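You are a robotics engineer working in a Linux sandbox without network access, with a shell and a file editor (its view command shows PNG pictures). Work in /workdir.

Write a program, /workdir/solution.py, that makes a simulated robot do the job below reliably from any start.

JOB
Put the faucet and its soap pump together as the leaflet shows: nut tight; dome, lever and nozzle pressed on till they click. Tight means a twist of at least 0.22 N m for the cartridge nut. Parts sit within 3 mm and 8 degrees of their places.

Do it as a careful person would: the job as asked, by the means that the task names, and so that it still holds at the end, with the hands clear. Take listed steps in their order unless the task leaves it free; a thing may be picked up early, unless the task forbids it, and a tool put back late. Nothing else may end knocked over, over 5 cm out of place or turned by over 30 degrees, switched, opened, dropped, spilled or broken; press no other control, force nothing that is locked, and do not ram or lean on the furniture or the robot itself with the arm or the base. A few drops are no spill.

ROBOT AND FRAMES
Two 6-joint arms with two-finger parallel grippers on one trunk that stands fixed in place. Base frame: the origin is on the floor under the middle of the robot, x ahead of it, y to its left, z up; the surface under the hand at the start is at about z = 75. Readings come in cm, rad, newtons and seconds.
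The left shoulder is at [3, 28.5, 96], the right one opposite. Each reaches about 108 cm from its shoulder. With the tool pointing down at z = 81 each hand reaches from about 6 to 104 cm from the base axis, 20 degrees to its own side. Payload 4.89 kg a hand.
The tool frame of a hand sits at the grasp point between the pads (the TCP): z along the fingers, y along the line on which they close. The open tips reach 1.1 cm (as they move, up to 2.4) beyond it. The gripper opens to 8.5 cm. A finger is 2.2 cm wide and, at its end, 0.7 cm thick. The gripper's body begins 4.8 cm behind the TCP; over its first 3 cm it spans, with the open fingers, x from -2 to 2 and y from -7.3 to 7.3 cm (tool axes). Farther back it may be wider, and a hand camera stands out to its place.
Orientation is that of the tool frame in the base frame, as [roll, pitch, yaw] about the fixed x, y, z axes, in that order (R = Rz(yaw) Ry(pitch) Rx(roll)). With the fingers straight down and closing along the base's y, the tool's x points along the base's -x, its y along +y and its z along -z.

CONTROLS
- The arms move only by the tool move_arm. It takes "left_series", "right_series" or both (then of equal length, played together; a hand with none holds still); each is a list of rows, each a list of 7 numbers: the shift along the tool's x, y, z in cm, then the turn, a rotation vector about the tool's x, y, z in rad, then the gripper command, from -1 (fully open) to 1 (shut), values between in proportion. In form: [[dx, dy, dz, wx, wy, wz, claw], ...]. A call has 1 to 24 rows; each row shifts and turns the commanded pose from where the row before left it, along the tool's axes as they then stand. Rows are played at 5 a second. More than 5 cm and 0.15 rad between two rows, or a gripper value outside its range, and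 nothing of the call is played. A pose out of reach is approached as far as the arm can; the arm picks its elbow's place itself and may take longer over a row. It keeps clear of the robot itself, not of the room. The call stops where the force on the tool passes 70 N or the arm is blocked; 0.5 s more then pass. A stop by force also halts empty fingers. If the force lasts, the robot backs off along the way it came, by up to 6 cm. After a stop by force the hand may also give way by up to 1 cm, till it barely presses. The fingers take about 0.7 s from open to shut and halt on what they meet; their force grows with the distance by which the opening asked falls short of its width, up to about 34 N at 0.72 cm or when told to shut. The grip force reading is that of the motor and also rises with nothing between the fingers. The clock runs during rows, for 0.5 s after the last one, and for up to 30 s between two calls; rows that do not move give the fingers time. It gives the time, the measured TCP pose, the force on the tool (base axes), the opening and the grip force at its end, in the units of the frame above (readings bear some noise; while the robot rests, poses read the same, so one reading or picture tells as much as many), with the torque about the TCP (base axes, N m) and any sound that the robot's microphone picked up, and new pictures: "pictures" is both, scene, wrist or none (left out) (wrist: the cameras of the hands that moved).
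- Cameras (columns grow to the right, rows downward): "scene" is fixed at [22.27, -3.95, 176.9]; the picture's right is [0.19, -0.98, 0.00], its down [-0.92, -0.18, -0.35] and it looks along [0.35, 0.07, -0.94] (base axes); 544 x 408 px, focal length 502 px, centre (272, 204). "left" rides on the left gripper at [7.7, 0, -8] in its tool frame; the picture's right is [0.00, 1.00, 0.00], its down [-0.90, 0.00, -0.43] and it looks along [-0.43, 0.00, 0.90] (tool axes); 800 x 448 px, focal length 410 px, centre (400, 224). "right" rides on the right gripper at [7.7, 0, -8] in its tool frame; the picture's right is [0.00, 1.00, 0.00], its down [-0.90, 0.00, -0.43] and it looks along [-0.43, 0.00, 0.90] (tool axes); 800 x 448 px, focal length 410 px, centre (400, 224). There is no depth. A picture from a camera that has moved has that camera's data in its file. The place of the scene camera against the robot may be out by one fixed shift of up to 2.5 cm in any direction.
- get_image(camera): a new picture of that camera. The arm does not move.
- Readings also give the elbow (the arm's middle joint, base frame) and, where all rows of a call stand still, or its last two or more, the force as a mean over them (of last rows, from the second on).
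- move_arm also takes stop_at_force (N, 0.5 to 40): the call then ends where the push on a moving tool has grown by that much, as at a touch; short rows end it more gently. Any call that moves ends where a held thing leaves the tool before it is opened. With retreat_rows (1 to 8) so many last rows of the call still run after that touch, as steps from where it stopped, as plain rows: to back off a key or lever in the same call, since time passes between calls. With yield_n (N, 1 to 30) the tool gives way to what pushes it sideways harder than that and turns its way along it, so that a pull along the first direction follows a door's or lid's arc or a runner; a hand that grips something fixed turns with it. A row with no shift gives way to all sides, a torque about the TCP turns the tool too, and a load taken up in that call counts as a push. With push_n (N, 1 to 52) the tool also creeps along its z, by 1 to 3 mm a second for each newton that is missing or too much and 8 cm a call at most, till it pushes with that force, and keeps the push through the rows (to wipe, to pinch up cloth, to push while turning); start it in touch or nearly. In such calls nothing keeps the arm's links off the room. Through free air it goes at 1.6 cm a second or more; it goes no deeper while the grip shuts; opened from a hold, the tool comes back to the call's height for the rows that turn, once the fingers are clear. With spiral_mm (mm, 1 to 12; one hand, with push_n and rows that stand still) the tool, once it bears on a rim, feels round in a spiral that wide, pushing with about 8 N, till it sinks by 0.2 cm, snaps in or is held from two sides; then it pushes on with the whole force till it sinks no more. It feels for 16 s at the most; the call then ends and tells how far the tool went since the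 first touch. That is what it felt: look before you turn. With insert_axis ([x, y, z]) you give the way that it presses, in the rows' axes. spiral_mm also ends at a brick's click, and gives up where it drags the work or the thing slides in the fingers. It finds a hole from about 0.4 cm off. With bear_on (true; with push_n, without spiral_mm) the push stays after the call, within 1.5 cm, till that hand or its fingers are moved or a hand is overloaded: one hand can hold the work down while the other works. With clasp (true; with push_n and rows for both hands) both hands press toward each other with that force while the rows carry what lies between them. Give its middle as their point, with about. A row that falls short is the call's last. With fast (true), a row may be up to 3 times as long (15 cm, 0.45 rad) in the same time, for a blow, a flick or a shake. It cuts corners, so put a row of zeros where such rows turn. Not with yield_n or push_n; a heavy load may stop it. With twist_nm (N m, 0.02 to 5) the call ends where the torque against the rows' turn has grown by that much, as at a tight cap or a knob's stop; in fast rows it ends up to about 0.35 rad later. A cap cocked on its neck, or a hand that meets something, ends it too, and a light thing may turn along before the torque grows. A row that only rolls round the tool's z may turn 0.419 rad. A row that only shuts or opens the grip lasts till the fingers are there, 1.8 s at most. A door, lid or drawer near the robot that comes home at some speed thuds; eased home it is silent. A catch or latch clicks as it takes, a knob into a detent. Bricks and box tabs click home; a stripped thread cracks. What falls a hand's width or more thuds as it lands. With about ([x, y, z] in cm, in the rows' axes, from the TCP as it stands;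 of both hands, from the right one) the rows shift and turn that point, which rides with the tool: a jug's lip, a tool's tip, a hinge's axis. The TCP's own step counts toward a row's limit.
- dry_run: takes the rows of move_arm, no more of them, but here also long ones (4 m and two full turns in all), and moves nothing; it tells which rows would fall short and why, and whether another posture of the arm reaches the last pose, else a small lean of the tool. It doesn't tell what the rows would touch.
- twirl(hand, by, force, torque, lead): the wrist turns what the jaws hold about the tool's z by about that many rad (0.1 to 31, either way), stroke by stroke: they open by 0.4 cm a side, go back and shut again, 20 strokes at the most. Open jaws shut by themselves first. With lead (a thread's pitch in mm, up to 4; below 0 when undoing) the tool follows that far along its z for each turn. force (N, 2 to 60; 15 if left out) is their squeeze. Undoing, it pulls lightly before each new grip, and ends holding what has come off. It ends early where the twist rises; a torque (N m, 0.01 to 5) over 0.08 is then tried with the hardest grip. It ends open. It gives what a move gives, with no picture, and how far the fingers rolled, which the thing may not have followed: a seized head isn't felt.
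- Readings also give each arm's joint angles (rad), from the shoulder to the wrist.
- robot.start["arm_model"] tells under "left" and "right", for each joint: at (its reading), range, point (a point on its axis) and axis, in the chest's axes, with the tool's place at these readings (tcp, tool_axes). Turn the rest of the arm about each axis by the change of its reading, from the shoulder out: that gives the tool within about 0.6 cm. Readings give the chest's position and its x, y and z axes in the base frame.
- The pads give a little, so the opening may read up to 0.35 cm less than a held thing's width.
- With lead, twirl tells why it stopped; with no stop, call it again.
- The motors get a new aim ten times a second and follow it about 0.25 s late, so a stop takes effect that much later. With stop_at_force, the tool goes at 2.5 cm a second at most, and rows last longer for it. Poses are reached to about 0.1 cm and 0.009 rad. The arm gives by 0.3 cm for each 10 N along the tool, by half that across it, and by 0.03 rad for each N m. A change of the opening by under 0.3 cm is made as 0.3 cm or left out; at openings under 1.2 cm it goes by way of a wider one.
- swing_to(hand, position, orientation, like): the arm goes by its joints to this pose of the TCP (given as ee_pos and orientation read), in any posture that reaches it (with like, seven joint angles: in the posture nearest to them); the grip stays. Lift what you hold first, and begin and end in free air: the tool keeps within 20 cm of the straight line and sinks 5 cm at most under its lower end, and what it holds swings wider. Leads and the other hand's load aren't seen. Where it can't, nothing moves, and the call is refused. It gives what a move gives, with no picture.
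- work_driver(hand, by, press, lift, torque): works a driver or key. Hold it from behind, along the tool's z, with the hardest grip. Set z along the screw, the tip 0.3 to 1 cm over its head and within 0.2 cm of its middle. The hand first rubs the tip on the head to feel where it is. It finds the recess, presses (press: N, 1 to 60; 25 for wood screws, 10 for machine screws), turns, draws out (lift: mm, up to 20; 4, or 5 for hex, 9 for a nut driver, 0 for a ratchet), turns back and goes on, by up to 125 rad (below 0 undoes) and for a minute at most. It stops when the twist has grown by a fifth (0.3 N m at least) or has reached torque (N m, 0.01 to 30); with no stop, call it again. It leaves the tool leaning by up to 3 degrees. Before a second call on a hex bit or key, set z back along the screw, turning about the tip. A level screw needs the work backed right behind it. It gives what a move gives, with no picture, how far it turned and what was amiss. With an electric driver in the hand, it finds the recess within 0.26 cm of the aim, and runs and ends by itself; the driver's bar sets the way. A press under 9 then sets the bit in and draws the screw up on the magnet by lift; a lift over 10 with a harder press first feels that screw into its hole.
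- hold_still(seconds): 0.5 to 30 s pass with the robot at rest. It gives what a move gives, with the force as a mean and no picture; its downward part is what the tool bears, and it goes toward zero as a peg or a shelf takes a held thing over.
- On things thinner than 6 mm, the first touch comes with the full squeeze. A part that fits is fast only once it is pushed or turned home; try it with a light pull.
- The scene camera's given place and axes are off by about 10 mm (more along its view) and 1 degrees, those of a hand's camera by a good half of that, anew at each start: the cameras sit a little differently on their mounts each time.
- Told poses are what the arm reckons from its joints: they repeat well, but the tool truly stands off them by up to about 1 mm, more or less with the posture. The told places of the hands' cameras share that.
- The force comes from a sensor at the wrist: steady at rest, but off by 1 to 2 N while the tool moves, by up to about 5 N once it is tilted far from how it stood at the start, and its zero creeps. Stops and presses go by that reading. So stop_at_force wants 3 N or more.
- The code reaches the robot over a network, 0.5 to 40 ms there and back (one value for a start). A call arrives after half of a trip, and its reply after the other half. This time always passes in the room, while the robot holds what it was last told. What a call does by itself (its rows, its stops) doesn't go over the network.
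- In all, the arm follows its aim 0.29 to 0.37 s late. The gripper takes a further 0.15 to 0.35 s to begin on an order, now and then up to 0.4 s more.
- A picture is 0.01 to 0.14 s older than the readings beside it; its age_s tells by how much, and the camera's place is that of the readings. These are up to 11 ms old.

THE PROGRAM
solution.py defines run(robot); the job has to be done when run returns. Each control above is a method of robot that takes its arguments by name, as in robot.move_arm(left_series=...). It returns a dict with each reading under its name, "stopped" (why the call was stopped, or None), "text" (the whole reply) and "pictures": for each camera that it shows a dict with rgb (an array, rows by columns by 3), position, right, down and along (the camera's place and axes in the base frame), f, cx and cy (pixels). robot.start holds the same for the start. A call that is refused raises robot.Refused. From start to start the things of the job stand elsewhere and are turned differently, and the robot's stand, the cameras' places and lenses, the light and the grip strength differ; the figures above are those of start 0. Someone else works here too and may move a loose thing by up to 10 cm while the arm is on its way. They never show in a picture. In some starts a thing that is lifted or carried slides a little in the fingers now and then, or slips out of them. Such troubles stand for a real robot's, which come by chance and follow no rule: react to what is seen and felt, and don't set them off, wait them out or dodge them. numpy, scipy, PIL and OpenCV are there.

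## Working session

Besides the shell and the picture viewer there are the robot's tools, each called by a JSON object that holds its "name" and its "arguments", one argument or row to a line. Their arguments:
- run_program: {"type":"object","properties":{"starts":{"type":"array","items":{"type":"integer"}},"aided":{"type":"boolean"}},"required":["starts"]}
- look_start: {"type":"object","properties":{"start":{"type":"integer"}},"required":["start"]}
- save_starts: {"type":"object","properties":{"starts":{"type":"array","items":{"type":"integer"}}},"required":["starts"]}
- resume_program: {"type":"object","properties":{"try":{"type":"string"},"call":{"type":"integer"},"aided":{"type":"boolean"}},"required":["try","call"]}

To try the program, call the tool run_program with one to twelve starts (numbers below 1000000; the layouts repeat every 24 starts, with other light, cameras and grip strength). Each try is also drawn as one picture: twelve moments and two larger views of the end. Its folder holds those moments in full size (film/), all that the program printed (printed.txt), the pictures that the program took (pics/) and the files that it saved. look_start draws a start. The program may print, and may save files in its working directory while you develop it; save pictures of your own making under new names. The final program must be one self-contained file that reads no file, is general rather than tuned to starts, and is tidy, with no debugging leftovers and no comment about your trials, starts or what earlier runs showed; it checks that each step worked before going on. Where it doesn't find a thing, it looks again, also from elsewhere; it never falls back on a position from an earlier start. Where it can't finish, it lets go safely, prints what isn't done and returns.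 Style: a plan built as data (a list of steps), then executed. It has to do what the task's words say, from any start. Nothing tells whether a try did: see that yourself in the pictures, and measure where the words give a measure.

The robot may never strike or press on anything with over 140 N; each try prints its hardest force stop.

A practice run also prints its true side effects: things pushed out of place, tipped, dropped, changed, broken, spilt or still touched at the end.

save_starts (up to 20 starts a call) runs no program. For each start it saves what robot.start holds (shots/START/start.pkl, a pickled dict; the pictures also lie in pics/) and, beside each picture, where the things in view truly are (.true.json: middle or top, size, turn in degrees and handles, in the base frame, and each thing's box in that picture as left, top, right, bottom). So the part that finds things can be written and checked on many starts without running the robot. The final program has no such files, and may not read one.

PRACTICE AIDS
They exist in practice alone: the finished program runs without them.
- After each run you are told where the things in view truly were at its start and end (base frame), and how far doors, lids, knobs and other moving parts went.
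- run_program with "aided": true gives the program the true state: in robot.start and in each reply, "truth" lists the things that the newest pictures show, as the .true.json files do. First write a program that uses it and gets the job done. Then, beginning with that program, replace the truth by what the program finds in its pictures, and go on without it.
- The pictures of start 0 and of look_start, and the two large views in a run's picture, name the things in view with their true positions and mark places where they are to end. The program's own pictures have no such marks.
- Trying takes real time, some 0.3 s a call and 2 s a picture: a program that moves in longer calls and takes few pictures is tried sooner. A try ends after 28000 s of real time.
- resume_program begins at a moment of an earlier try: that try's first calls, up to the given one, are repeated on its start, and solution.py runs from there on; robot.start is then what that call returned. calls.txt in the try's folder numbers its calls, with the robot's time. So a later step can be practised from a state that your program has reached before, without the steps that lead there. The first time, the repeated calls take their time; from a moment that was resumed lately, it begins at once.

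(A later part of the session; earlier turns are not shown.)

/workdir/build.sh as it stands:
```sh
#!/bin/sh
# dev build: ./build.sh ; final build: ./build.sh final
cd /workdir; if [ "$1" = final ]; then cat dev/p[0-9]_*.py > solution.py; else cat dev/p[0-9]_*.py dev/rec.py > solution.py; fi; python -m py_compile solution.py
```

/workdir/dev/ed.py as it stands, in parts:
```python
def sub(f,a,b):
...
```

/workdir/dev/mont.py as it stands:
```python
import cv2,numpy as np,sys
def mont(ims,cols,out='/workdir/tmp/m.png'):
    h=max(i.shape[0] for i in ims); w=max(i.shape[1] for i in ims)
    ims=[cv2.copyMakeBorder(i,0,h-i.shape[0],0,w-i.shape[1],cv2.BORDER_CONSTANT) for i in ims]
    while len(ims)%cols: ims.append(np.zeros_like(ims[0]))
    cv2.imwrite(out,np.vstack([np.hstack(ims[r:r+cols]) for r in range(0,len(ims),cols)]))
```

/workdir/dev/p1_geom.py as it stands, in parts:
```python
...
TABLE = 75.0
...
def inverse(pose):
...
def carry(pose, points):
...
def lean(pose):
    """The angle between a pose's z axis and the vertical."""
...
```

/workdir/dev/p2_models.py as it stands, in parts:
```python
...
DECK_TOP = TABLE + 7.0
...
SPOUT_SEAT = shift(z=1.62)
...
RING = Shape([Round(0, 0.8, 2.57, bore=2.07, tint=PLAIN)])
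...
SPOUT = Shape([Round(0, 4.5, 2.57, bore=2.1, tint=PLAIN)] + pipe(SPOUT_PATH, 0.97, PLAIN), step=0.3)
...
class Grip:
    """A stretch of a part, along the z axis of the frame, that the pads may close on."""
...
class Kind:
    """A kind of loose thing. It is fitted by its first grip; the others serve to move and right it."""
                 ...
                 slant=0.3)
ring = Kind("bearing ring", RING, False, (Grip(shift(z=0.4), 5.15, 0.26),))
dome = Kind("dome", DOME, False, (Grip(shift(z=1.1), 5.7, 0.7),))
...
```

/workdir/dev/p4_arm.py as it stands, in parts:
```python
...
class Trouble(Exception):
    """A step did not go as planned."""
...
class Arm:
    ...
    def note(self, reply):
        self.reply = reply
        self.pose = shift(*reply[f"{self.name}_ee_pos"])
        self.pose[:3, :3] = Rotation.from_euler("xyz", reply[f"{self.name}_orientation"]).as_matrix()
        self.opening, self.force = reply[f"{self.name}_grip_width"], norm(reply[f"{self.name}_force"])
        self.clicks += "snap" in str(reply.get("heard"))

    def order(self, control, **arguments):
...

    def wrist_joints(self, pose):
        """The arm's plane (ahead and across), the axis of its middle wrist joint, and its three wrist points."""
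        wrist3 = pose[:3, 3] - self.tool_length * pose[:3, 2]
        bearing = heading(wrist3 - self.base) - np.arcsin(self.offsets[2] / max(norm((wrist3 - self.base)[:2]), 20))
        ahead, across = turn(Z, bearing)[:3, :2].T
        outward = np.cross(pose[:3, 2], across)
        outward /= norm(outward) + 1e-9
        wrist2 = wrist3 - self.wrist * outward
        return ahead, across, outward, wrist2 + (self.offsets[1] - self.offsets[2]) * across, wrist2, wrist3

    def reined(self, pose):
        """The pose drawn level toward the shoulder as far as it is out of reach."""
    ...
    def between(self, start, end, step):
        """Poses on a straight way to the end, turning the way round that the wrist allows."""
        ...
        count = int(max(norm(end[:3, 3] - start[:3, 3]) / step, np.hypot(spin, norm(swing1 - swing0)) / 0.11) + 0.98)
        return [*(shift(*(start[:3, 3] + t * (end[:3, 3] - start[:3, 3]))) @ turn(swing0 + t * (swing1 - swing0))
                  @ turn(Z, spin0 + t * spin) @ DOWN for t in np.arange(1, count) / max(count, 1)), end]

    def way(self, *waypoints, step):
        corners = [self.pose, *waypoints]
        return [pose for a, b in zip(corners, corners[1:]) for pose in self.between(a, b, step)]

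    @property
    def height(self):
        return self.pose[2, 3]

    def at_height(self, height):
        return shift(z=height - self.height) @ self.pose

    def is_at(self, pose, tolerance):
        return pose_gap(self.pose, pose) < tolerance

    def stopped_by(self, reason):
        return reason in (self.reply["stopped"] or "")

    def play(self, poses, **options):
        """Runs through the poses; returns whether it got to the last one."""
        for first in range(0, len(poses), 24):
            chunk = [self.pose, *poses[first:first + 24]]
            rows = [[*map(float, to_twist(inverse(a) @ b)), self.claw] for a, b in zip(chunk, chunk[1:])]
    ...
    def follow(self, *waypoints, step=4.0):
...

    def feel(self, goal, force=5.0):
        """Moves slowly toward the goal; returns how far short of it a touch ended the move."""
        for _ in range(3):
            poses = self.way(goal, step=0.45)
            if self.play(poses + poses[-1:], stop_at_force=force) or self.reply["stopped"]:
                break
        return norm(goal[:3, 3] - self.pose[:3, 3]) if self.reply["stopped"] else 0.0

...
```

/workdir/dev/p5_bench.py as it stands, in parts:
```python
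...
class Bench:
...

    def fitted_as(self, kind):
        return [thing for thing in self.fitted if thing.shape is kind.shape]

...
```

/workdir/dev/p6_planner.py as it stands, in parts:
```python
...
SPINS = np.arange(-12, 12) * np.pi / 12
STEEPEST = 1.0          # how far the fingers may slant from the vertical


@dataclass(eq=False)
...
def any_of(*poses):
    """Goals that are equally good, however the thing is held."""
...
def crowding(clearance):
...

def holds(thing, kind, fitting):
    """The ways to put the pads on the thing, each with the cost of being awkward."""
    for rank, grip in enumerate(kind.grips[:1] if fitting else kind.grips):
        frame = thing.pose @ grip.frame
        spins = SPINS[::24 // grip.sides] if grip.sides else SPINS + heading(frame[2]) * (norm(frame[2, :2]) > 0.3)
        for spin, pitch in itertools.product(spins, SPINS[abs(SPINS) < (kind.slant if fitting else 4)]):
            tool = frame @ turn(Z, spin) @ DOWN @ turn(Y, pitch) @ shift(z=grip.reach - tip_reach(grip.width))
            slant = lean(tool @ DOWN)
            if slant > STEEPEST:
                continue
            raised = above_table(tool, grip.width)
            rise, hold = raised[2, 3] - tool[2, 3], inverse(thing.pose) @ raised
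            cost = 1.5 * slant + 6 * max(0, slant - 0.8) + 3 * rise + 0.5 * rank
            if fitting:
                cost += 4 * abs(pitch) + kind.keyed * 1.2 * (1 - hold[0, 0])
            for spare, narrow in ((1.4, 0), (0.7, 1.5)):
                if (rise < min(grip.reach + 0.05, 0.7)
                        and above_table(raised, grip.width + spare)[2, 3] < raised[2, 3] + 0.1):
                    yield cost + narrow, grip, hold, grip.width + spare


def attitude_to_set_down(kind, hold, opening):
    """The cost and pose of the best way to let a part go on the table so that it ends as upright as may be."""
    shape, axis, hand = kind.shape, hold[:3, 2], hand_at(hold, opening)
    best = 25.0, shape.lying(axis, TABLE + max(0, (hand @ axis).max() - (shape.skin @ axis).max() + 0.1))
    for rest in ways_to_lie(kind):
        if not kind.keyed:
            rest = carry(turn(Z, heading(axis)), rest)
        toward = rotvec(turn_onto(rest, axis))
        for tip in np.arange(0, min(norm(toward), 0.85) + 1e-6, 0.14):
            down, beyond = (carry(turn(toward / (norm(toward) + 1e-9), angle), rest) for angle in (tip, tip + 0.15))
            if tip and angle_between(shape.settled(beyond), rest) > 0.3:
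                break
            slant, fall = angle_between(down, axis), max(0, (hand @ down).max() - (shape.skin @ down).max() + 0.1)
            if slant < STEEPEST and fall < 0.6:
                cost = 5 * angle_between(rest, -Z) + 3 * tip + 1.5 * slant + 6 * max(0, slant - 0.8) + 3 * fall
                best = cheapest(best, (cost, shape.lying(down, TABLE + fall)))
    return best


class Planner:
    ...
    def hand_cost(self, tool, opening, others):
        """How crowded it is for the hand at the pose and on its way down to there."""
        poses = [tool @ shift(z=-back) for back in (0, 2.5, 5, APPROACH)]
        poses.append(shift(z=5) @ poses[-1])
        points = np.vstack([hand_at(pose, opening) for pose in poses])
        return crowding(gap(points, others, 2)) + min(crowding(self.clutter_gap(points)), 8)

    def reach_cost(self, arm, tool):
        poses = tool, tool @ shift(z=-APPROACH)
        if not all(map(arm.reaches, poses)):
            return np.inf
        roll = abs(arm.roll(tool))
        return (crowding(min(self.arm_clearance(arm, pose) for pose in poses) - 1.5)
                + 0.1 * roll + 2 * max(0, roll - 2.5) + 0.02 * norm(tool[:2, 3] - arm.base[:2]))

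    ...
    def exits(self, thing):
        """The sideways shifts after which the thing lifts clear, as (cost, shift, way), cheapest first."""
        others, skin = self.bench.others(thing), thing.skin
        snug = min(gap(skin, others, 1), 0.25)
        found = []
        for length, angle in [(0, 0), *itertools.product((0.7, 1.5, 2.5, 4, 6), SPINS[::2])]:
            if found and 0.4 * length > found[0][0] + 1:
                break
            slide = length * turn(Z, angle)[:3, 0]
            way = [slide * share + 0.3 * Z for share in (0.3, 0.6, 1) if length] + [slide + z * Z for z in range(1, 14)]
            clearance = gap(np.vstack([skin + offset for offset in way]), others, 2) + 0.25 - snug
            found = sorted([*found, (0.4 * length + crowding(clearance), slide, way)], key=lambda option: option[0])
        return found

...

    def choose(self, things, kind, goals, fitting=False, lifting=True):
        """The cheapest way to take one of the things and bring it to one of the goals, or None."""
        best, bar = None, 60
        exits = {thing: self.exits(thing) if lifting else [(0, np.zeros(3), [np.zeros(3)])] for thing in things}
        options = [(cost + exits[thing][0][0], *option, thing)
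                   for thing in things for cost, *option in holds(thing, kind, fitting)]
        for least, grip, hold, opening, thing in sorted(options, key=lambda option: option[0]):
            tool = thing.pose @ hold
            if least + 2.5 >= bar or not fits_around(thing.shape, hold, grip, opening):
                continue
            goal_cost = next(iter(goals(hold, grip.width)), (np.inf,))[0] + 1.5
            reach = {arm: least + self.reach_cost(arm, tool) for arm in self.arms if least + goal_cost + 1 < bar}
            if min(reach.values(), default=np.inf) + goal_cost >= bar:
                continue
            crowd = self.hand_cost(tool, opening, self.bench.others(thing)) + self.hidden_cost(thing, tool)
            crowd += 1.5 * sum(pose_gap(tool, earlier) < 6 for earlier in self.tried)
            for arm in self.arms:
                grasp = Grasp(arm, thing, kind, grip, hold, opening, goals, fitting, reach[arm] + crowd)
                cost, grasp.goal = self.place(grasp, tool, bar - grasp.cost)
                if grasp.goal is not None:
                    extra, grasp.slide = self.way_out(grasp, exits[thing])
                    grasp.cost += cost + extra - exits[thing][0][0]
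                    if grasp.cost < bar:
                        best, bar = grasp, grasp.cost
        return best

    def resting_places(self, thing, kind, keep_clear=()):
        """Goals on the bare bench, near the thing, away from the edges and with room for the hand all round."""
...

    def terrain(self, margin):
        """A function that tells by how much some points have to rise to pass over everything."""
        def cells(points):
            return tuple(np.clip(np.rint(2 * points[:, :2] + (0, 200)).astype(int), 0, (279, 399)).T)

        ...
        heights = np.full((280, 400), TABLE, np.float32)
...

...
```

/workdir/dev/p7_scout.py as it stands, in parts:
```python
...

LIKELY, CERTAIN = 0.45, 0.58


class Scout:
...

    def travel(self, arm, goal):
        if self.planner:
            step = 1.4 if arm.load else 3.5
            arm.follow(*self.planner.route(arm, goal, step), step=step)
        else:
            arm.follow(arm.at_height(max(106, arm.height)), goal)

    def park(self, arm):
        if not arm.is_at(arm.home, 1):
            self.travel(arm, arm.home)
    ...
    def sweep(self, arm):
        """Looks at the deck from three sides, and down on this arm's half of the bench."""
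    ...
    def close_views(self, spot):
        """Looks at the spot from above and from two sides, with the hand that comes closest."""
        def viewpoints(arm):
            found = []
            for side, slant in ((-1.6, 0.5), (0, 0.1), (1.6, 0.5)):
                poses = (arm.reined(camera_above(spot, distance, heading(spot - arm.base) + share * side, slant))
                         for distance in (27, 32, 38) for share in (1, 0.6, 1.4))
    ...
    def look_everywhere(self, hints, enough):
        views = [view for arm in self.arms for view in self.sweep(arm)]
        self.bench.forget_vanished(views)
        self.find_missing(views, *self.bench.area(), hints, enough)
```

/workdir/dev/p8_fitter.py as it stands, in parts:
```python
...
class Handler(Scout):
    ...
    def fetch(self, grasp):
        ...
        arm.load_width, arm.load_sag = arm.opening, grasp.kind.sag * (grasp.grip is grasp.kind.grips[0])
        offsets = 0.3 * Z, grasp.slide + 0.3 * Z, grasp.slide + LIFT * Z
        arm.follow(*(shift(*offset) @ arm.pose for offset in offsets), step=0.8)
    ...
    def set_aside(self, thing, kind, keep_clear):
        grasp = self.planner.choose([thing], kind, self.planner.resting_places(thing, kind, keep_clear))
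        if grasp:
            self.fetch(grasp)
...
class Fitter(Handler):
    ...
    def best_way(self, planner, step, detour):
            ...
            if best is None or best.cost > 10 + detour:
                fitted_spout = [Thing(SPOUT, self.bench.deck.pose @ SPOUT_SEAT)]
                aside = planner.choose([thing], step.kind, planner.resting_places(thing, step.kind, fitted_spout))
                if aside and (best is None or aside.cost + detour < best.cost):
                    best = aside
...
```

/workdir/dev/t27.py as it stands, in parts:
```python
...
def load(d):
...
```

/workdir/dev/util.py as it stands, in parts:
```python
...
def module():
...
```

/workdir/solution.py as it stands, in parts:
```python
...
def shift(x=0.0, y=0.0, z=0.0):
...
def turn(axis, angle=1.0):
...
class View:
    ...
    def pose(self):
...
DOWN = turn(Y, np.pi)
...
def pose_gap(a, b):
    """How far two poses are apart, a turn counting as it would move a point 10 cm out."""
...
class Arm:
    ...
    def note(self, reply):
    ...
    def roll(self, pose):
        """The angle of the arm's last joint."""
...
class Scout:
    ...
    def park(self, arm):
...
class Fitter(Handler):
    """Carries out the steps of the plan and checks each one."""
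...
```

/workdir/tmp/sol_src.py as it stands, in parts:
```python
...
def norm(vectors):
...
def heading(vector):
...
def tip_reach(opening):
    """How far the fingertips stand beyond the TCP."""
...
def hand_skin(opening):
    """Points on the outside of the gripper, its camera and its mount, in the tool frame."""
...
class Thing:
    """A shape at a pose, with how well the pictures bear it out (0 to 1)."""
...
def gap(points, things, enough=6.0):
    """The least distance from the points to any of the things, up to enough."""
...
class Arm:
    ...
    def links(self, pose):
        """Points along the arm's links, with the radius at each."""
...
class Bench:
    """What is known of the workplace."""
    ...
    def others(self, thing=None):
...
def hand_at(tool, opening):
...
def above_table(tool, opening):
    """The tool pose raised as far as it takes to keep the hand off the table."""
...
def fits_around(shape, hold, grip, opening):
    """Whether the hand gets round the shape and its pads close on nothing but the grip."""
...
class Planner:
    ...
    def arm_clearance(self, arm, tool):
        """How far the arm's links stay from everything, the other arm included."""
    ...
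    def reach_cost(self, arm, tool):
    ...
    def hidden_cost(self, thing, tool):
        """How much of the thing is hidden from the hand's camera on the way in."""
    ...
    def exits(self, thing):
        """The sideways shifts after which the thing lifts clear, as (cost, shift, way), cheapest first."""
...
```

```bash
cd /workdir && ls runs/037_start1041/film | tail -4; grep -n "RING\|STEP" runs/037_start1041/dev.txt | head -40 | cut -c1-150; python3 - <<'E'
import cv2
for s in (1040,1041):
    im=cv2.imread(f'/workdir/runs/037_start{s}/film.png'); print(im.shape)
E
```

```text
08_444s.png
09_549s.png
10_754s.png
11_911s.png
1:[0] STEP find the deck and the parts 0
2:[44] STEP lower bearing ring over the body 0
4:[49]   fit RING 0.84 moved [0.04 0.09 0.07] [-0.1 -0.3 -0.2] in deck [-10.21   9.39  -7.  ]
6:[49]   fit RING 0.84 moved [ 0. -0.  0.] [-0. -0. -0.] in deck [-10.21   9.39  -7.  ]
9:[53]   fit RING 0.88 moved [-0.04  0.03  0.05] [-0.2 -0.3 -0.4] in deck [-10.26   9.41  -6.95]
12:[58]   fit RING 0.88 moved [0.03 0.07 0.02] [-0.3 -0.6 -0. ] in deck [-0.03  0.05  9.49]
17:[64]   fit RING 0.88 moved [0.01 0.1  0.05] [-0.1 -0.7  0. ] in deck [0.01 0.1  0.85]
18:[64]   fit RING 0.82 moved [-0.05  0.1  -0.12] [ 0.3  0.1 -0. ] in deck [-0.05  0.1   1.28]
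19:[64] STEP make room for the spout 0
114:[87] STEP spout over the body 0
154:[143] STEP upper bearing ring over the body 0
156:[148]   fit RING 0.81 moved [-0.01  0.03  0.05] [0.  0.2 0. ] in deck [ 8.3  10.9  -7.02]
157:[148]   fit RING 0.81 moved [ 0. -0.  0.] [ 0.  0. -0.] in deck [ 8.3  10.9  -7.02]
160:[152]   fit RING 0.86 moved [ 0.04 -0.03  0.04] [-0.   0.3  0.2] in deck [ 8.34 10.87 -6.99]
162:[156]   fit RING 0.9 moved [-0.03 -0.    0.02] [-0.2  1.   0.2] in deck [-0.01  0.01  9.43]
167:[162]   fit RING 0.91 moved [0.11 0.12 0.1 ] [-0.6  0.9 -0. ] in deck [0.11 0.12 6.4 ]
168:[162]   fit RING 0.91 moved [ 0.15  0.16 -0.33] [-0.1  0.7  0. ] in deck [0.15 0.16 6.57]
170:[170] STEP cartridge into the body, key in the slot 0
266:[187] STEP cartridge nut screwed tight 0
344:[220] STEP dome pressed on 0
360:[241] STEP lever pressed on 0
376:[260] STEP soap pump into its flange 0
442:[280] STEP nozzle pressed on 0
459:[300] STEP nozzle facing front 0
460:[309] STEP spout facing front 0
(1000, 1280, 3)
(1000, 1280, 3)
```

View /workdir/runs/037_start1041/film.png

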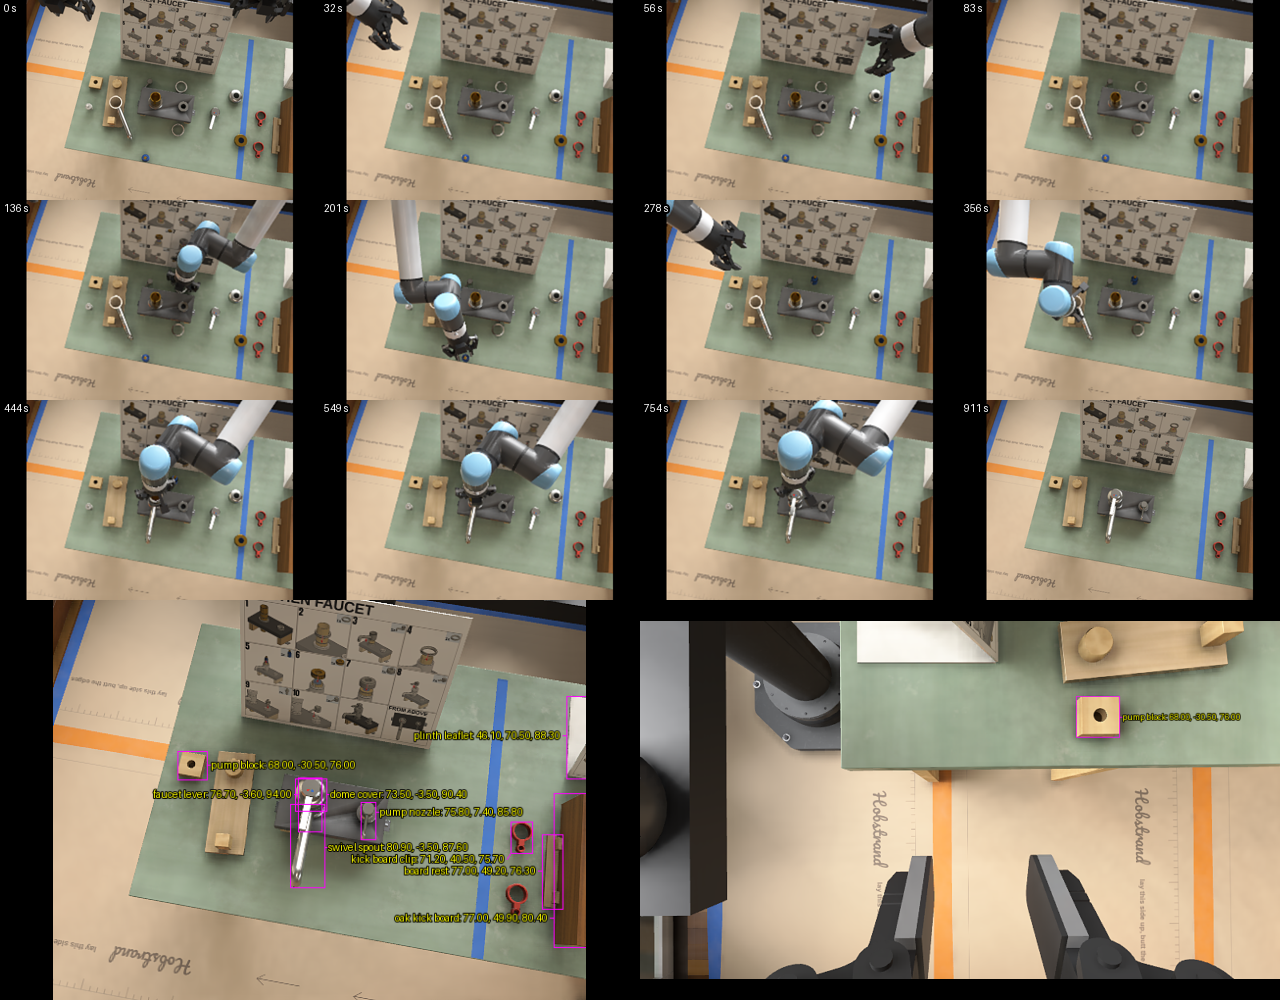

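```bash
cd /workdir && cat > dev/x_flip.py <<'E'

def run(robot):
    np.set_printoptions(precision=2,suppress=True,linewidth=200)
    f=Fitter(robot)
    deck=[t for t in robot.start['truth'] if 'deck' in t['name'] or 'body' in t['name']]
    print([ (t['name']) for t in robot.start['truth']])
    def swing(arm,pose,over):
        like=list(arm.reply[f'{arm.name}_joint angles']); like[4:]=[0.4,-1.57,0] if over else [1.8,1.57,float(arm.roll(pose))]
        try:
            arm.note(robot.swing_to(hand=arm.name,position=list(map(float,pose[:3,3])),orientation=list(map(float,Rotation.from_matrix(pose[:3,:3]).as_euler('xyz'))),like=like))
            print(arm.name,over,'ok',arm.reply['stopped'],arm.reply[f'{arm.name}_joint angles'],arm.pose[:3,3],arm.reply['time_s'],pose_gap(arm.pose,pose))
            return True
        except robot.Refused as e: print(arm.name,over,'refused',str(e)[:300]); return False
    for arm in f.arms: f.park(arm)
    for arm in f.arms:
        print(arm.reply[f'{arm.name}_joint angles'])
        for x,y,z,az in ((60,-1,108,0),(48,-1,108,0),(60,-1,108,-0.4*arm.side),(60,arm.side*25,112,0)):
            ready=shift(x,y,z)@turn(Z,az)@turn(Y,-1.31)@turn(Z,np.pi)@DOWN
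            if swing(arm,ready,True):
                if not swing(arm,arm.home,False): break
E
cat dev/p[0-9]_*.py dev/x_flip.py > solution.py
```

```text
(no output)
```

{"name": "run_program", "arguments": {
  "starts": [0],
  "aided": true
}}

```text
start 0: the program ran to its end; ended at 79 s after 18 calls; force stops 0; side effects: none; picture: runs/038_start0/film.png
truly, at the start (base frame, cm): bearing ring middle [49.0, -3.9, 75.4], turned -63.0 degrees; bearing ring middle [51.8, -35.0, 75.4], turned -160.0 degrees; swivel spout middle [67.5, 8.0, 78.3], turned -107.0 degrees; faucet cartridge middle [82.8, -29.0, 78.2], turned 67.0 degrees; soap pump middle [48.2, 22.6, 77.9], turned 20.0 degrees; cartridge nut middle [58.3, -7.4, 75.9], turned -45.0 degrees; dome cover middle [60.1, -20.3, 76.3], turned -117.0 degrees; faucet lever middle [74.2, -35.7, 76.9], turned -142.0 degrees; pump nozzle middle [51.8, 3.9, 76.2], turned 97.0 degrees; spout rest middle [65.7, 11.9, 77.5], turned -87.0 degrees; pump block middle [72.0, 25.5, 76.0], turned -90.0 degrees; kick board clip middle [55.8, -45.5, 75.7], turned -90.0 degrees; oak kick board middle [63.0, -54.9, 80.4], turned -180.0 degrees; kick board clip middle [68.8, -45.5, 75.7], turned -90.0 degrees
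truly, at the end (base frame, cm): bearing ring middle [49.0, -3.9, 75.4], turned -63.0 degrees; bearing ring middle [51.8, -35.0, 75.4], turned -160.0 degrees; swivel spout middle [67.5, 8.0, 78.3], turned -107.0 degrees; faucet cartridge middle [82.8, -29.0, 78.2], turned 67.0 degrees; soap pump middle [48.2, 22.6, 77.9], turned 20.0 degrees; cartridge nut middle [58.3, -7.4, 75.9], turned -45.0 degrees; dome cover middle [60.1, -20.3, 76.3], turned -117.0 degrees; faucet lever middle [74.2, -35.7, 76.9], turned -142.0 degrees; pump nozzle middle [51.8, 3.9, 76.2], turned 97.0 degrees; oak kick board middle [63.0, -54.9, 80.4], turned -180.0 degrees; kick board clip middle [55.8, -45.5, 75.7], turned -90.0 degrees; board rest middle [63.0, -54.2, 76.3], turned 180.0 degrees; kick board clip middle [68.8, -45.5, 75.7], turned -90.0 degrees
['bearing ring', 'bearing ring', 'swivel spout', 'faucet cartridge', 'soap pump', 'cartridge nut', 'dome cover', 'faucet lever', 'pump nozzle', 'spout rest', 'pump block', 'kick board clip', 'oak kick board', 'kick board clip']
[-0.6, -0.106, 0.0, 1.765, 1.396, 1.211, 0.927]
right True ok None [0.665, 0.368, 0.0, 1.513, -0.016, -2.208, 0.199] [ 60.04  -0.94 107.99] 12.8 0.07551200911673014
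right False ok None [-0.604, -0.108, 0.0, 1.766, 1.395, 1.204, 0.916] [ 50.   -45.54 110.42] 17.4 0.08101569902449292
right True ok None [0.841, 0.237, 0.0, 1.691, -0.023, -2.374, 0.283] [ 48.03  -0.95 108.01] 22.2 0.06385479433703403
right False ok None [-0.604, -0.108, 0.0, 1.765, 1.391, 1.204, 0.92] [ 49.96 -45.53 110.51] 27.1 0.08149198070326319
right True ok None [0.478, 0.222, 0.0, 1.703, 0.091, -1.646, 0.021] [ 59.97  -0.98 107.97] 31.1 0.04835511862675676
right False ok None [-0.6, -0.108, 0.0, 1.763, 1.393, 1.208, 0.922] [ 49.98 -45.52 110.52] 35.1 0.06548374238847637
right True ok None [0.113, -0.066, 0.0, 1.908, 0.007, -1.681, 0.03] [ 59.95 -25.03 112.  ] 39.2 0.05948291769413863
right False ok None [-0.602, -0.106, 0.0, 1.763, 1.389, 1.206, 0.92] [ 49.97 -45.46 110.49] 43.3 0.0750420263769168
[-0.6, -0.106, 0.0, 1.763, 1.393, 1.21, 0.923]
left True ok None [0.695, 0.407, 0.0, 1.459, -0.037, -2.238, 0.213] [ 60.03  -1.07 108.  ] 48.0 0.08656639420276588
left False ok None [-0.602, -0.108, 0.0, 1.766, 1.396, 1.208, 0.92] [ 50.02  45.56 110.43] 52.6 0.07547873573664227
left True ok None [0.873, 0.284, 0.0, 1.634, -0.047, -2.405, 0.3] [ 47.96  -1.04 108.03] 57.5 0.06563335507089393
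left False ok None [-0.602, -0.106, 0.0, 1.763, 1.391, 1.206, 0.922] [ 50.02  45.52 110.46] 62.4 0.042827728391665175
left True ok None [0.517, 0.253, 0.0, 1.663, 0.086, -1.681, 0.033] [ 60.03  -0.97 107.98] 66.4 0.07030579196509845
left False ok None [-0.602, -0.106, 0.0, 1.763, 1.391, 1.206, 0.918] [ 50.01  45.53 110.46] 70.5 0.04700752309985031
left True ok None [0.112, -0.068, 0.0, 1.913, 0.014, -1.676, 0.03] [ 60.03  25.01 111.97] 74.5 0.06394025374933728
left False ok None [-0.6, -0.105, 0.0, 1.761, 1.391, 1.21, 0.918] [ 50.04  45.53 110.49] 78.6 0.06289778303636652
```

```bash
cd /workdir/dev && cat ed.py && cat > e40.py <<'E'
from ed import *
def rep(f,a,b):
    s=open(f).read(); assert s.count(a)==1,(f,a,s.count(a)); open(f,'w').write(s.replace(a,b))
rep('p2_models.py','''ring = Kind("bearing ring", RING, False, (Grip(shift(z=0.4), 5.15, 0.26),))''',
 '''ring = Kind("bearing ring", RING, False, (Grip(shift(z=0.4), 5.15, 0.26), Grip(shift(z=1.3), 5.15, 0.9)))''')
rep('p4_arm.py','''        self.clicks += "snap" in str(reply.get("heard"))
''','''        self.joints = reply[f"{self.name}_joint angles"]
        self.clicks += "snap" in str(reply.get("heard"))
''')
rep('p4_arm.py','''    def wrist_joints(self, pose):
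''','''    @property
    def turned_over(self):
        return self.joints[5] < 0

    def turns_over_for(self, pose):
        """Whether the fingers point so far ahead that the wrist has to be turned over to clear the bench."""
        return lean(pose @ DOWN) > 1.15 and (pose[:3, 3] - self.base)[:2] @ pose[:2, 2] > 0

    def wrist_joints(self, pose):
''')
rep('p4_arm.py','''        outward = np.cross(pose[:3, 2], across)
''','''        outward = np.cross(pose[:3, 2], -across if self.turns_over_for(pose) else across)
''')
rep('p4_arm.py','''    def feel(self, goal, force=5.0):
''','''    def swing(self, goal):
        """Goes to the goal by the joints, turning the wrist over or back."""
        wrist = (0.4, -1.6) if self.turns_over_for(goal) else (1.8, 1.6)
        self.order(self.robot.swing_to, hand=self.name, position=goal[:3, 3].tolist(),
                   orientation=Rotation.from_matrix(goal[:3, :3]).as_euler("xyz").tolist(),
                   like=[*self.joints[:4], *wrist, float(self.roll(goal))])
        if not self.is_at(goal, 1):
            raise Trouble(f"the {self.name} wrist did not turn over")

    def feel(self, goal, force=5.0):
''')
rep('p5_bench.py','''    def fitted_as(self, kind):
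''','''    def shelters(self, spot):
        """Whether the spot lies under the deck."""
        x, y, z = carry(inverse(self.deck.pose), spot)
        return abs(x) < 6.5 and -6.5 < y < 15 and z < -2.5

    def fitted_as(self, kind):
''')
rep('p6_planner.py','''STEEPEST = 1.0          # how far the fingers may slant from the vertical
''','''STEEPEST = 1.0          # how far the fingers may slant from the vertical
NEARLY_LEVEL = 1.35     # and how far to get under the deck
''')
rep('p6_planner.py','def holds(thing, kind, fitting):','def holds(thing, kind, fitting, steepest):')
rep('p6_planner.py','''            if slant > STEEPEST:
                continue
            raised''','''            if slant > steepest:
                continue
            raised''')
rep('p6_planner.py','''        poses.append(shift(z=5) @ poses[-1])
''','''        poses += [shift(z=rise) @ poses[-1] for rise in ((5, 10) if lean(tool @ DOWN) > STEEPEST else (5,))]
''')
rep('p6_planner.py','(0.7, 1.5, 2.5, 4, 6)','(0.7, 1.5, 2.5, 4, 6, 8.5)')
rep('p6_planner.py','def choose(self, things, kind, goals, fitting=False, lifting=True):','def choose(self, things, kind, goals, fitting=False, lifting=True, steepest=STEEPEST):')
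rep('p6_planner.py','holds(thing, kind, fitting)]','holds(thing, kind, fitting, steepest)]')
rep('p6_planner.py','''    def terrain(self, margin):
''','''    def way_aside(self, thing, kind, keep_clear):
        """The cheapest way to lay a part down elsewhere; one that is under the deck is drawn out as it lies."""
        if not self.bench.shelters(thing.middle):
            return self.choose([thing], kind, self.resting_places(thing, kind, keep_clear))
        deck = self.bench.deck.pose
        depth = carry(inverse(deck), thing.middle)[0]
        outside = (deck @ shift(x - depth, y) @ inverse(deck) @ thing.pose for x in (-11, 11) for y in (0, -3, 3))
        return self.choose([thing], kind, any_of(*outside), steepest=NEARLY_LEVEL)

    def terrain(self, margin):
''')
rep('p7_scout.py','''LIKELY, CERTAIN = 0.45, 0.58
''','''LIKELY, CERTAIN = 0.45, 0.58
SWING_HEIGHT = TABLE + 36
''')
rep('p7_scout.py','''    def travel(self, arm, goal):
        if self.planner:
''','''    def travel(self, arm, goal):
        if arm.turned_over and not arm.turns_over_for(goal):
            arm.follow(arm.reined(arm.at_height(SWING_HEIGHT)))
            arm.swing(arm.home)
        elif arm.turns_over_for(goal) and not arm.turned_over:
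            self.park(arm)
            arm.swing(arm.reined(shift(z=SWING_HEIGHT - goal[2, 3]) @ goal))
        if self.planner:
''')
rep('p7_scout.py','''        """Looks at the spot from above and from two sides, with the hand that comes closest."""
        def viewpoints(arm):
            found = []
            for side, slant in ((-1.6, 0.5), (0, 0.1), (1.6, 0.5)):
''','''        """Looks at the spot from above and from the sides, with the hand that comes closest."""
        def viewpoints(arm):
            found = []
            from_low = ((-0.6, 1.0), (0, 1.0), (0.6, 1.0)) if self.bench.shelters(spot) else ()
            for side, slant in ((-1.6, 0.5), (0, 0.1), (1.6, 0.5), *from_low):
''')
rep('p7_scout.py','''        views = [view for arm in self.arms for view in self.sweep(arm)]
''','''        views = [view for arm in self.arms for view in self.sweep(arm)]
        views += self.close_views(carry(self.bench.deck.pose, (0, 4, TABLE - DECK_TOP)))
''')
rep('p8_fitter.py','''        grasp = self.planner.choose([thing], kind, self.planner.resting_places(thing, kind, keep_clear))
''','''        grasp = self.planner.way_aside(thing, kind, keep_clear)
''')
rep('p8_fitter.py','''                fitted_spout = [Thing(SPOUT, self.bench.deck.pose @ SPOUT_SEAT)]
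                aside = planner.choose([thing], step.kind, planner.resting_places(thing, step.kind, fitted_spout))
''','''                aside = planner.way_aside(thing, step.kind, [Thing(SPOUT, self.bench.deck.pose @ SPOUT_SEAT)])
''')
E
python3 e40.py && cd .. && ./build.sh && grep -n "def lean" -A4 dev/p1_geom.py
```

```text
def sub(f,a,b):
    f='/workdir/dev/'+f; s=open(f).read(); assert s.count(a)==1,(f,a,s.count(a)); open(f,'w').write(s.replace(a,b))
def between(f,start,end,b):
    """replaces from the start marker up to (not including) the end marker"""
    f='/workdir/dev/'+f; s=open(f).read(); assert s.count(start)==1,(f,start,s.count(start)); i=s.index(start); j=len(s) if end is None else s.index(end,i+1); open(f,'w').write(s[:i]+b+s[j:])
72:def lean(pose):
73-    """The angle between a pose's z axis and the vertical."""
74-    return np.arccos(np.clip(pose[2, 2], -1, 1))
75-
76-
```

```bash
cd /workdir/dev && cat > t33.py <<'E'
from util import *
S=module()
st=pickle.load(open('/workdir/shots/0/start.pkl','rb'))
class R: start=st
arms=[S.Arm(R,'right'),S.Arm(R,'left')]
for X,Y in ((71.5,3.5),(56.5,-6.5)):
  deck=S.shift(X,Y,82)@S.turn(S.Z,np.pi)
  for fitted in (0,1):
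    for kind in (S.ring,S.nut,S.lever,S.nozzle):
      out=[]
      for x,y in ((6,5),(4.5,5),(3,5),(1.7,5),(0,7),(2,9),(3,-0.5),(-4,5)):
        b=S.Bench(S.Thing(S.DECK,deck)); b.outline=(np.array([-35,-30]),np.array([30,60]))
        b.leaflet=S.Thing(S.LEAFLET,deck@S.shift(-18.5,3,-7))
        if fitted: b.fitted=[S.Thing(S.SPOUT,deck@S.SPOUT_SEAT)]
        t=S.Thing(kind.shape,deck@S.shift(x,y,-7)@S.turn(S.Z,0.6)); b.loose[t]=kind
        p=S.Planner(b,arms); t0=time.time(); g=p.way_aside(t,kind,[])
        out.append(f'({x},{y}) '+('-' if g is None else f'{g.arm.name[0]}{g.cost:.0f}/{np.degrees(S.lean(t.pose@g.hold@S.DOWN)):.0f}{"o" if g.arm.turns_over_for(t.pose@g.hold) else ""}')+f' {time.time()-t0:.0f}s')
      print(X,fitted,kind.name[:8],' | '.join(out),flush=True)
E
timeout 570 python3 t33.py
```

```text
71.5 0 bearing  (6,5) r7/45 3s | (4.5,5) r20/45 4s | (3,5) - 3s | (1.7,5) - 3s | (0,7) - 3s | (2,9) - 4s | (3,-0.5) - 4s | (-4,5) - 4s
71.5 0 cartridg (6,5) r7/30 2s | (4.5,5) r13/45 3s | (3,5) - 4s | (1.7,5) - 3s | (0,7) - 2s | (2,9) - 3s | (3,-0.5) - 3s | (-4,5) - 3s
71.5 0 lever (6,5) r6/18 3s | (4.5,5) r9/33 4s | (3,5) l14/63 2s | (1.7,5) - 2s | (0,7) - 2s | (2,9) - 2s | (3,-0.5) l14/63 2s | (-4,5) - 2s
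71.5 0 nozzle (6,5) r6/21 4s | (4.5,5) r6/47 1s | (3,5) l13/61 3s | (1.7,5) l36/64 3s | (0,7) - 2s | (2,9) - 3s | (3,-0.5) l13/61 3s | (-4,5) - 3s
71.5 1 bearing  (6,5) l13/60 5s | (4.5,5) l32/60 5s | (3,5) - 4s | (1.7,5) - 4s | (0,7) - 4s | (2,9) - 4s | (3,-0.5) - 5s | (-4,5) - 4s
71.5 1 cartridg (6,5) l12/60 3s | (4.5,5) l30/60 3s | (3,5) - 3s | (1.7,5) - 3s | (0,7) - 3s | (2,9) - 3s | (3,-0.5) - 3s | (-4,5) - 3s
71.5 1 lever (6,5) r6/18 3s | (4.5,5) r9/33 5s | (3,5) r21/48 2s | (1.7,5) - 2s | (0,7) - 2s | (2,9) - 2s | (3,-0.5) l22/63 3s | (-4,5) - 2s
71.5 1 nozzle (6,5) r6/30 5s | (4.5,5) r6/47 2s | (3,5) r15/52 3s | (1.7,5) l38/64 3s | (0,7) - 3s | (2,9) - 3s | (3,-0.5) r30/47 3s | (-4,5) - 3s
56.5 0 bearing  (6,5) r7/30 2s | (4.5,5) l18/60 4s | (3,5) l41/60 5s | (1.7,5) - 5s | (0,7) - 4s | (2,9) - 4s | (3,-0.5) - 4s | (-4,5) - 4s
56.5 0 cartridg (6,5) r6/30 1s | (4.5,5) r12/45 3s | (3,5) l31/60 3s | (1.7,5) - 3s | (0,7) - 3s | (2,9) - 3s | (3,-0.5) - 3s | (-4,5) - 3s
56.5 0 lever (6,5) r5/18 2s | (4.5,5) r8/33 4s | (3,5) - 2s | (1.7,5) - 2s | (0,7) - 2s | (2,9) - 2s | (3,-0.5) l23/48 3s | (-4,5) - 2s
56.5 0 nozzle (6,5) r5/21 4s | (4.5,5) r6/41 1s | (3,5) r14/52 3s | (1.7,5) - 3s | (0,7) - 3s | (2,9) - 3s | (3,-0.5) l14/64 3s | (-4,5) - 3s
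56.5 1 bearing  (6,5) r42/45 5s | (4.5,5) - 5s | (3,5) - 5s | (1.7,5) - 5s | (0,7) - 4s | (2,9) - 4s | (3,-0.5) - 5s | (-4,5) - 4s
56.5 1 cartridg (6,5) r29/45 3s | (4.5,5) - 3s | (3,5) - 3s | (1.7,5) - 3s | (0,7) - 3s | (2,9) - 3s | (3,-0.5) - 4s | (-4,5) - 3s
56.5 1 lever (6,5) r5/18 2s | (4.5,5) r8/33 5s | (3,5) - 2s | (1.7,5) - 2s | (0,7) - 2s | (2,9) - 2s | (3,-0.5) - 3s | (-4,5) - 2s
56.5 1 nozzle (6,5) r6/30 4s | (4.5,5) r7/33 2s | (3,5) r14/52 3s | (1.7,5) - 3s | (0,7) - 3s | (2,9) - 3s | (3,-0.5) r36/47 4s | (-4,5) - 3s
```

```bash
cd /workdir/dev && cat > t34.py <<'E'
from util import *
S=module()
st=pickle.load(open('/workdir/shots/0/start.pkl','rb'))
class R: start=st
arms=[S.Arm(R,'right'),S.Arm(R,'left')]
deck=S.shift(71.5,3.5,82)@S.turn(S.Z,np.pi)
kind=S.ring
for x in (3.5,1.7,0):
  b=S.Bench(S.Thing(S.DECK,deck)); b.outline=(np.array([-35,-30]),np.array([30,60]))
  t=S.Thing(kind.shape,deck@S.shift(x,5,-7)); b.loose[t]=kind; p=S.Planner(b,arms)
  for deg in (60,64,67.5,71,75):
    g=kind.grips[1]; tool=t.pose@g.frame@S.DOWN@S.turn(S.Y,-np.radians(deg))@S.shift(z=g.reach-S.tip_reach(g.width))
    if tool[0,2]<0: tool=t.pose@g.frame@S.DOWN@S.turn(S.Y,np.radians(deg))@S.shift(z=g.reach-S.tip_reach(g.width))
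    if tool[2,0]<0: tool=tool@S.turn(S.Z,np.pi)
    tool=S.above_table(tool,g.width); hold=S.inverse(t.pose)@tool; a=arms[0]
    pts,r=a.links(tool)
    print(x,deg,tool[:3,3],'fits',S.fits_around(t.shape,hold,g,6.55),'over',a.turns_over_for(tool),'reach',round(p.reach_cost(a,tool),1),'clear',round(p.arm_clearance(a,tool),2),
      'gap',[round(S.gap(S.hand_at(tool@S.shift(z=-k),6.55),b.others(t),2),2) for k in (0,2.5,5,7)],'hid',round(p.hidden_cost(t,tool),1),'hand low',(S.hand_at(tool,6.55)[S.hand_skin(6.5)[:,2]<-4][:,2].min()-75).round(2) if 0 else '')
  print('exits',[(round(c,1),s) for c,s,_ in p.exits(t)[:2]])
E
python3 t34.py
```

```text
3.5 60 [66.98 -1.5  77.11] fits True over False reach 1212.7 clear -0.32 gap [np.float64(0.11), np.float64(0.48), np.float64(1.34), 2] hid 1.9 hand low 
3.5 64 [66.94 -1.5  77.02] fits True over False reach 1212.8 clear -2.37 gap [np.float64(0.36), np.float64(0.73), np.float64(1.56), 2] hid 1.4 hand low 
3.5 67.5 [66.91 -1.5  76.93] fits True over True reach 1.5 clear 4.69 gap [np.float64(0.59), np.float64(0.95), np.float64(1.75), 2] hid 1.1 hand low 
3.5 71 [66.88 -1.5  77.28] fits True over True reach 1.5 clear 3.71 gap [np.float64(0.63), np.float64(0.7), np.float64(1.89), 2] hid 0.8 hand low 
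3.5 75 [66.86 -1.5  77.89] fits True over True reach 1.5 clear 2.64 gap [np.float64(0.31), np.float64(0.29), 2, 2] hid 0.6 hand low 
exits [(np.float64(2.4), array([-6., -0.,  0.])), (np.float64(2.8), array([-5.2, -3. ,  0. ]))]
1.7 60 [68.78 -1.5  77.11] fits True over False reach 1212.8 clear -0.35 gap [np.float64(-0.57), np.float64(-0.24), np.float64(-0.22), np.float64(1.28)] hid 3.6 hand low 
1.7 64 [68.74 -1.5  77.02] fits True over False reach 1212.8 clear -2.4 gap [np.float64(-0.33), np.float64(0.02), np.float64(0.03), np.float64(1.55)] hid 3.2 hand low 
1.7 67.5 [68.71 -1.5  76.93] fits True over True reach 1.5 clear 4.69 gap [np.float64(-0.1), np.float64(0.26), np.float64(0.27), np.float64(1.78)] hid 3.0 hand low 
1.7 71 [68.68 -1.5  77.28] fits True over True reach 1.5 clear 3.7 gap [np.float64(-0.1), np.float64(0.14), np.float64(0.12), np.float64(1.98)] hid 2.6 hand low 
1.7 75 [68.66 -1.5  77.89] fits True over True reach 1.6 clear 2.64 gap [np.float64(-0.43), np.float64(-0.18), np.float64(0.25), 2] hid 2.4 hand low 
exits [(np.float64(3.4), array([-8.5, -0. ,  0. ])), (np.float64(3.5), array([-7.36, -4.25,  0.  ]))]
0 60 [70.48 -1.5  77.11] fits True over False reach 1212.8 clear -0.38 gap [np.float64(-1.17), np.float64(-1.22), np.float64(-0.86), np.float64(-0.42)] hid 4.5 hand low 
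0 64 [70.44 -1.5  77.02] fits True over False reach 1212.9 clear -2.42 gap [np.float64(-0.92), np.float64(-0.9), np.float64(-0.52), np.float64(-0.15)] hid 4.5 hand low 
0 67.5 [70.41 -1.5  76.93] fits True over True reach 1.5 clear 4.69 gap [np.float64(-0.66), np.float64(-0.6), np.float64(-0.21), np.float64(0.08)] hid 4.3 hand low 
0 71 [70.38 -1.5  77.28] fits True over True reach 1.5 clear 3.7 gap [np.float64(-0.61), np.float64(-0.51), np.float64(-0.33), np.float64(0.28)] hid 4.0 hand low 
0 75 [70.36 -1.5  77.89] fits True over True reach 1.6 clear 2.64 gap [np.float64(-0.87), np.float64(-0.51), np.float64(-0.5), np.float64(0.48)] hid 3.7 hand low 
exits [(np.float64(4.3), array([-8.5, -0. ,  0. ])), (np.float64(4.3), array([8.5, 0. , 0. ]))]
```

```bash
cd /workdir/dev && cat > e41.py <<'E'
from ed import *
sub('p2_models.py','(Grip(shift(z=0.4), 5.15, 0.26), Grip(shift(z=1.3), 5.15, 0.9)))','(Grip(shift(z=0.4), 5.15, 0.26),))')
sub('p6_planner.py','NEARLY_LEVEL = 1.35 ','NEARLY_LEVEL = 1.25 ')
between('p6_planner.py','def holds(thing','def attitude_to_set_down','''def holds(thing, kind, fitting, low):
    """The ways to put the pads on the thing, each with the cost of being awkward; low ones get under the deck."""
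    pitches = np.r_[SPINS, SPINS + np.pi / 24] if low else SPINS[abs(SPINS) < (kind.slant if fitting else 4)]
    for rank, grip in enumerate(kind.grips[:1] if fitting else kind.grips):
        frame = thing.pose @ grip.frame
        spins = SPINS[::24 // grip.sides] if grip.sides else SPINS + heading(frame[2]) * (norm(frame[2, :2]) > 0.3)
        reaches = (grip.reach, -0.05 * grip.width) if low else (grip.reach,)
        for spin, pitch, reach in itertools.product(spins, pitches, reaches):
            tool = frame @ turn(Z, spin) @ DOWN @ turn(Y, pitch) @ shift(z=reach - tip_reach(grip.width))
            slant = lean(tool @ DOWN)
            if not (0.4 < slant < NEARLY_LEVEL if low else slant < STEEPEST):
                continue
            raised = above_table(tool, grip.width)
            rise, hold = raised[2, 3] - tool[2, 3], inverse(thing.pose) @ raised
            cost = 1.5 * slant + 6 * max(0, slant - 0.8) + 3 * rise + 0.5 * rank + 8 * (grip.reach - reach)
            if fitting:
                cost += 4 * abs(pitch) + kind.keyed * 1.2 * (1 - hold[0, 0])
            for spare, narrow in ((1.4, 0), (0.7, 1.5)):
                if (rise < (1.0 if low else min(grip.reach + 0.05, 0.7))
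                        and above_table(raised, grip.width + spare)[2, 3] < raised[2, 3] + 0.1):
                    yield cost + narrow, grip, hold, grip.width + spare


''')
sub('p6_planner.py','lifting=True, steepest=STEEPEST):','lifting=True, low=False):')
sub('p6_planner.py','holds(thing, kind, fitting, steepest)]','holds(thing, kind, fitting, low)]')
sub('p6_planner.py','for y in (0, -3, 3))','for y in (0, -5, 5))')
sub('p6_planner.py','any_of(*outside), steepest=NEARLY_LEVEL)','any_of(*outside), low=True)')
sub('p4_arm.py','lean(pose @ DOWN) > 1.15','lean(pose @ DOWN) > 1.11')
sub('p8_fitter.py','offsets = 0.3 * Z, grasp.slide','offsets = 0.1 * grasp.slide + 0.3 * Z, grasp.slide')
E
python3 e41.py; sed -i 's/for X,Y in ((71.5,3.5),(56.5,-6.5)):/for X,Y in (((71.5,3.5),(56.5,-6.5))[int(sys.argv[1])],):/; s/for fitted in (0,1):/for fitted in (int(sys.argv[2]),):/' t33.py; nproc; for a in 0 1; do for b in 0 1; do timeout 550 python3 t33.py $a $b > ../tmp/o$a$b.txt 2>&1 & done; done; wait; cat ../tmp/o[01][01].txt
```

```text
2
71.5 0 bearing  (6,5) r7/30 2s | (4.5,5) r11/45 6s | (3,5) r15/67o 11s | (1.7,5) r23/67o 11s | (0,7) - 10s | (2,9) - 10s | (3,-0.5) l29/67o 11s | (-4,5) - 10s
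71.5 0 cartridg (6,5) r6/38 2s | (4.5,5) r11/67o 6s | (3,5) r14/67o 8s | (1.7,5) r24/67o 12s | (0,7) r60/67o 11s | (2,9) - 11s | (3,-0.5) l28/67o 12s | (-4,5) - 11s
71.5 0 lever (6,5) r6/18 6s | (4.5,5) r9/33 9s | (3,5) r13/70o 4s | (1.7,5) r28/70o 7s | (0,7) - 7s | (2,9) - 6s | (3,-0.5) r13/70o 5s | (-4,5) - 6s
71.5 0 nozzle (6,5) r6/21 8s | (4.5,5) r6/40 3s | (3,5) r12/68o 8s | (1.7,5) r22/68o 14s | (0,7) - 13s | (2,9) r31/56 13s | (3,-0.5) r12/68o 10s | (-4,5) - 13s
71.5 1 bearing  (6,5) l10/52 7s | (4.5,5) r14/67o 11s | (3,5) r24/67o 12s | (1.7,5) r47/67o 11s | (0,7) - 9s | (2,9) - 9s | (3,-0.5) - 14s | (-4,5) - 11s
71.5 1 cartridg (6,5) r10/67o 6s | (4.5,5) r14/67o 10s | (3,5) r28/67o 12s | (1.7,5) r46/67o 12s | (0,7) r60/67o 11s | (2,9) - 10s | (3,-0.5) - 14s | (-4,5) - 11s
71.5 1 lever (6,5) r6/18 6s | (4.5,5) r9/33 9s | (3,5) r13/70o 4s | (1.7,5) r28/70o 8s | (0,7) - 7s | (2,9) - 6s | (3,-0.5) r14/70o 6s | (-4,5) - 7s
71.5 1 nozzle (6,5) r6/30 10s | (4.5,5) r6/40 3s | (3,5) r12/68o 9s | (1.7,5) r22/68o 14s | (0,7) - 14s | (2,9) r31/56 11s | (3,-0.5) r14/68o 9s | (-4,5) - 10s
56.5 0 bearing  (6,5) r6/30 1s | (4.5,5) r10/45 5s | (3,5) r14/67o 12s | (1.7,5) r22/67o 13s | (0,7) - 12s | (2,9) - 12s | (3,-0.5) r28/67o 14s | (-4,5) - 13s
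56.5 0 cartridg (6,5) r6/30 1s | (4.5,5) r11/67o 7s | (3,5) r13/67o 9s | (1.7,5) r23/67o 13s | (0,7) r59/67o 13s | (2,9) - 12s | (3,-0.5) r27/67o 14s | (-4,5) - 13s
56.5 0 lever (6,5) r5/18 4s | (4.5,5) r8/33 8s | (3,5) l28/40 9s | (1.7,5) - 8s | (0,7) - 9s | (2,9) - 8s | (3,-0.5) r12/70o 5s | (-4,5) - 8s
56.5 0 nozzle (6,5) r5/21 5s | (4.5,5) r6/37 3s | (3,5) r11/68o 9s | (1.7,5) r21/68o 16s | (0,7) - 16s | (2,9) r30/56 12s | (3,-0.5) r11/68o 8s | (-4,5) - 11s
56.5 1 bearing  (6,5) r10/67o 10s | (4.5,5) r13/67o 13s | (3,5) r23/67o 14s | (1.7,5) r46/67o 14s | (0,7) - 12s | (2,9) - 11s | (3,-0.5) - 16s | (-4,5) - 13s
56.5 1 cartridg (6,5) r9/67o 7s | (4.5,5) r13/67o 9s | (3,5) r27/67o 14s | (1.7,5) r45/67o 14s | (0,7) r59/67o 13s | (2,9) - 12s | (3,-0.5) - 17s | (-4,5) - 13s
56.5 1 lever (6,5) r5/18 5s | (4.5,5) r8/33 9s | (3,5) l31/33 10s | (1.7,5) - 10s | (0,7) - 9s | (2,9) - 8s | (3,-0.5) r16/70o 9s | (-4,5) - 9s
56.5 1 nozzle (6,5) r6/30 7s | (4.5,5) r6/47 2s | (3,5) r11/68o 7s | (1.7,5) r21/68o 12s | (0,7) - 8s | (2,9) r30/56 7s | (3,-0.5) r13/68o 6s | (-4,5) - 8s
```

```bash
cd /workdir/dev && python3 - <<'E'
from ed import *
sub('p6_planner.py','''        return (crowding(min(self.arm_clearance(arm, pose) for pose in poses) - 1.5)
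''','''        return (crowding(min(self.arm_clearance(arm, pose) for pose in poses) - 1.5) + 2 * arm.turns_over_for(tool)
''')
E
cd .. && ./build.sh
```

```text
(no output)
```

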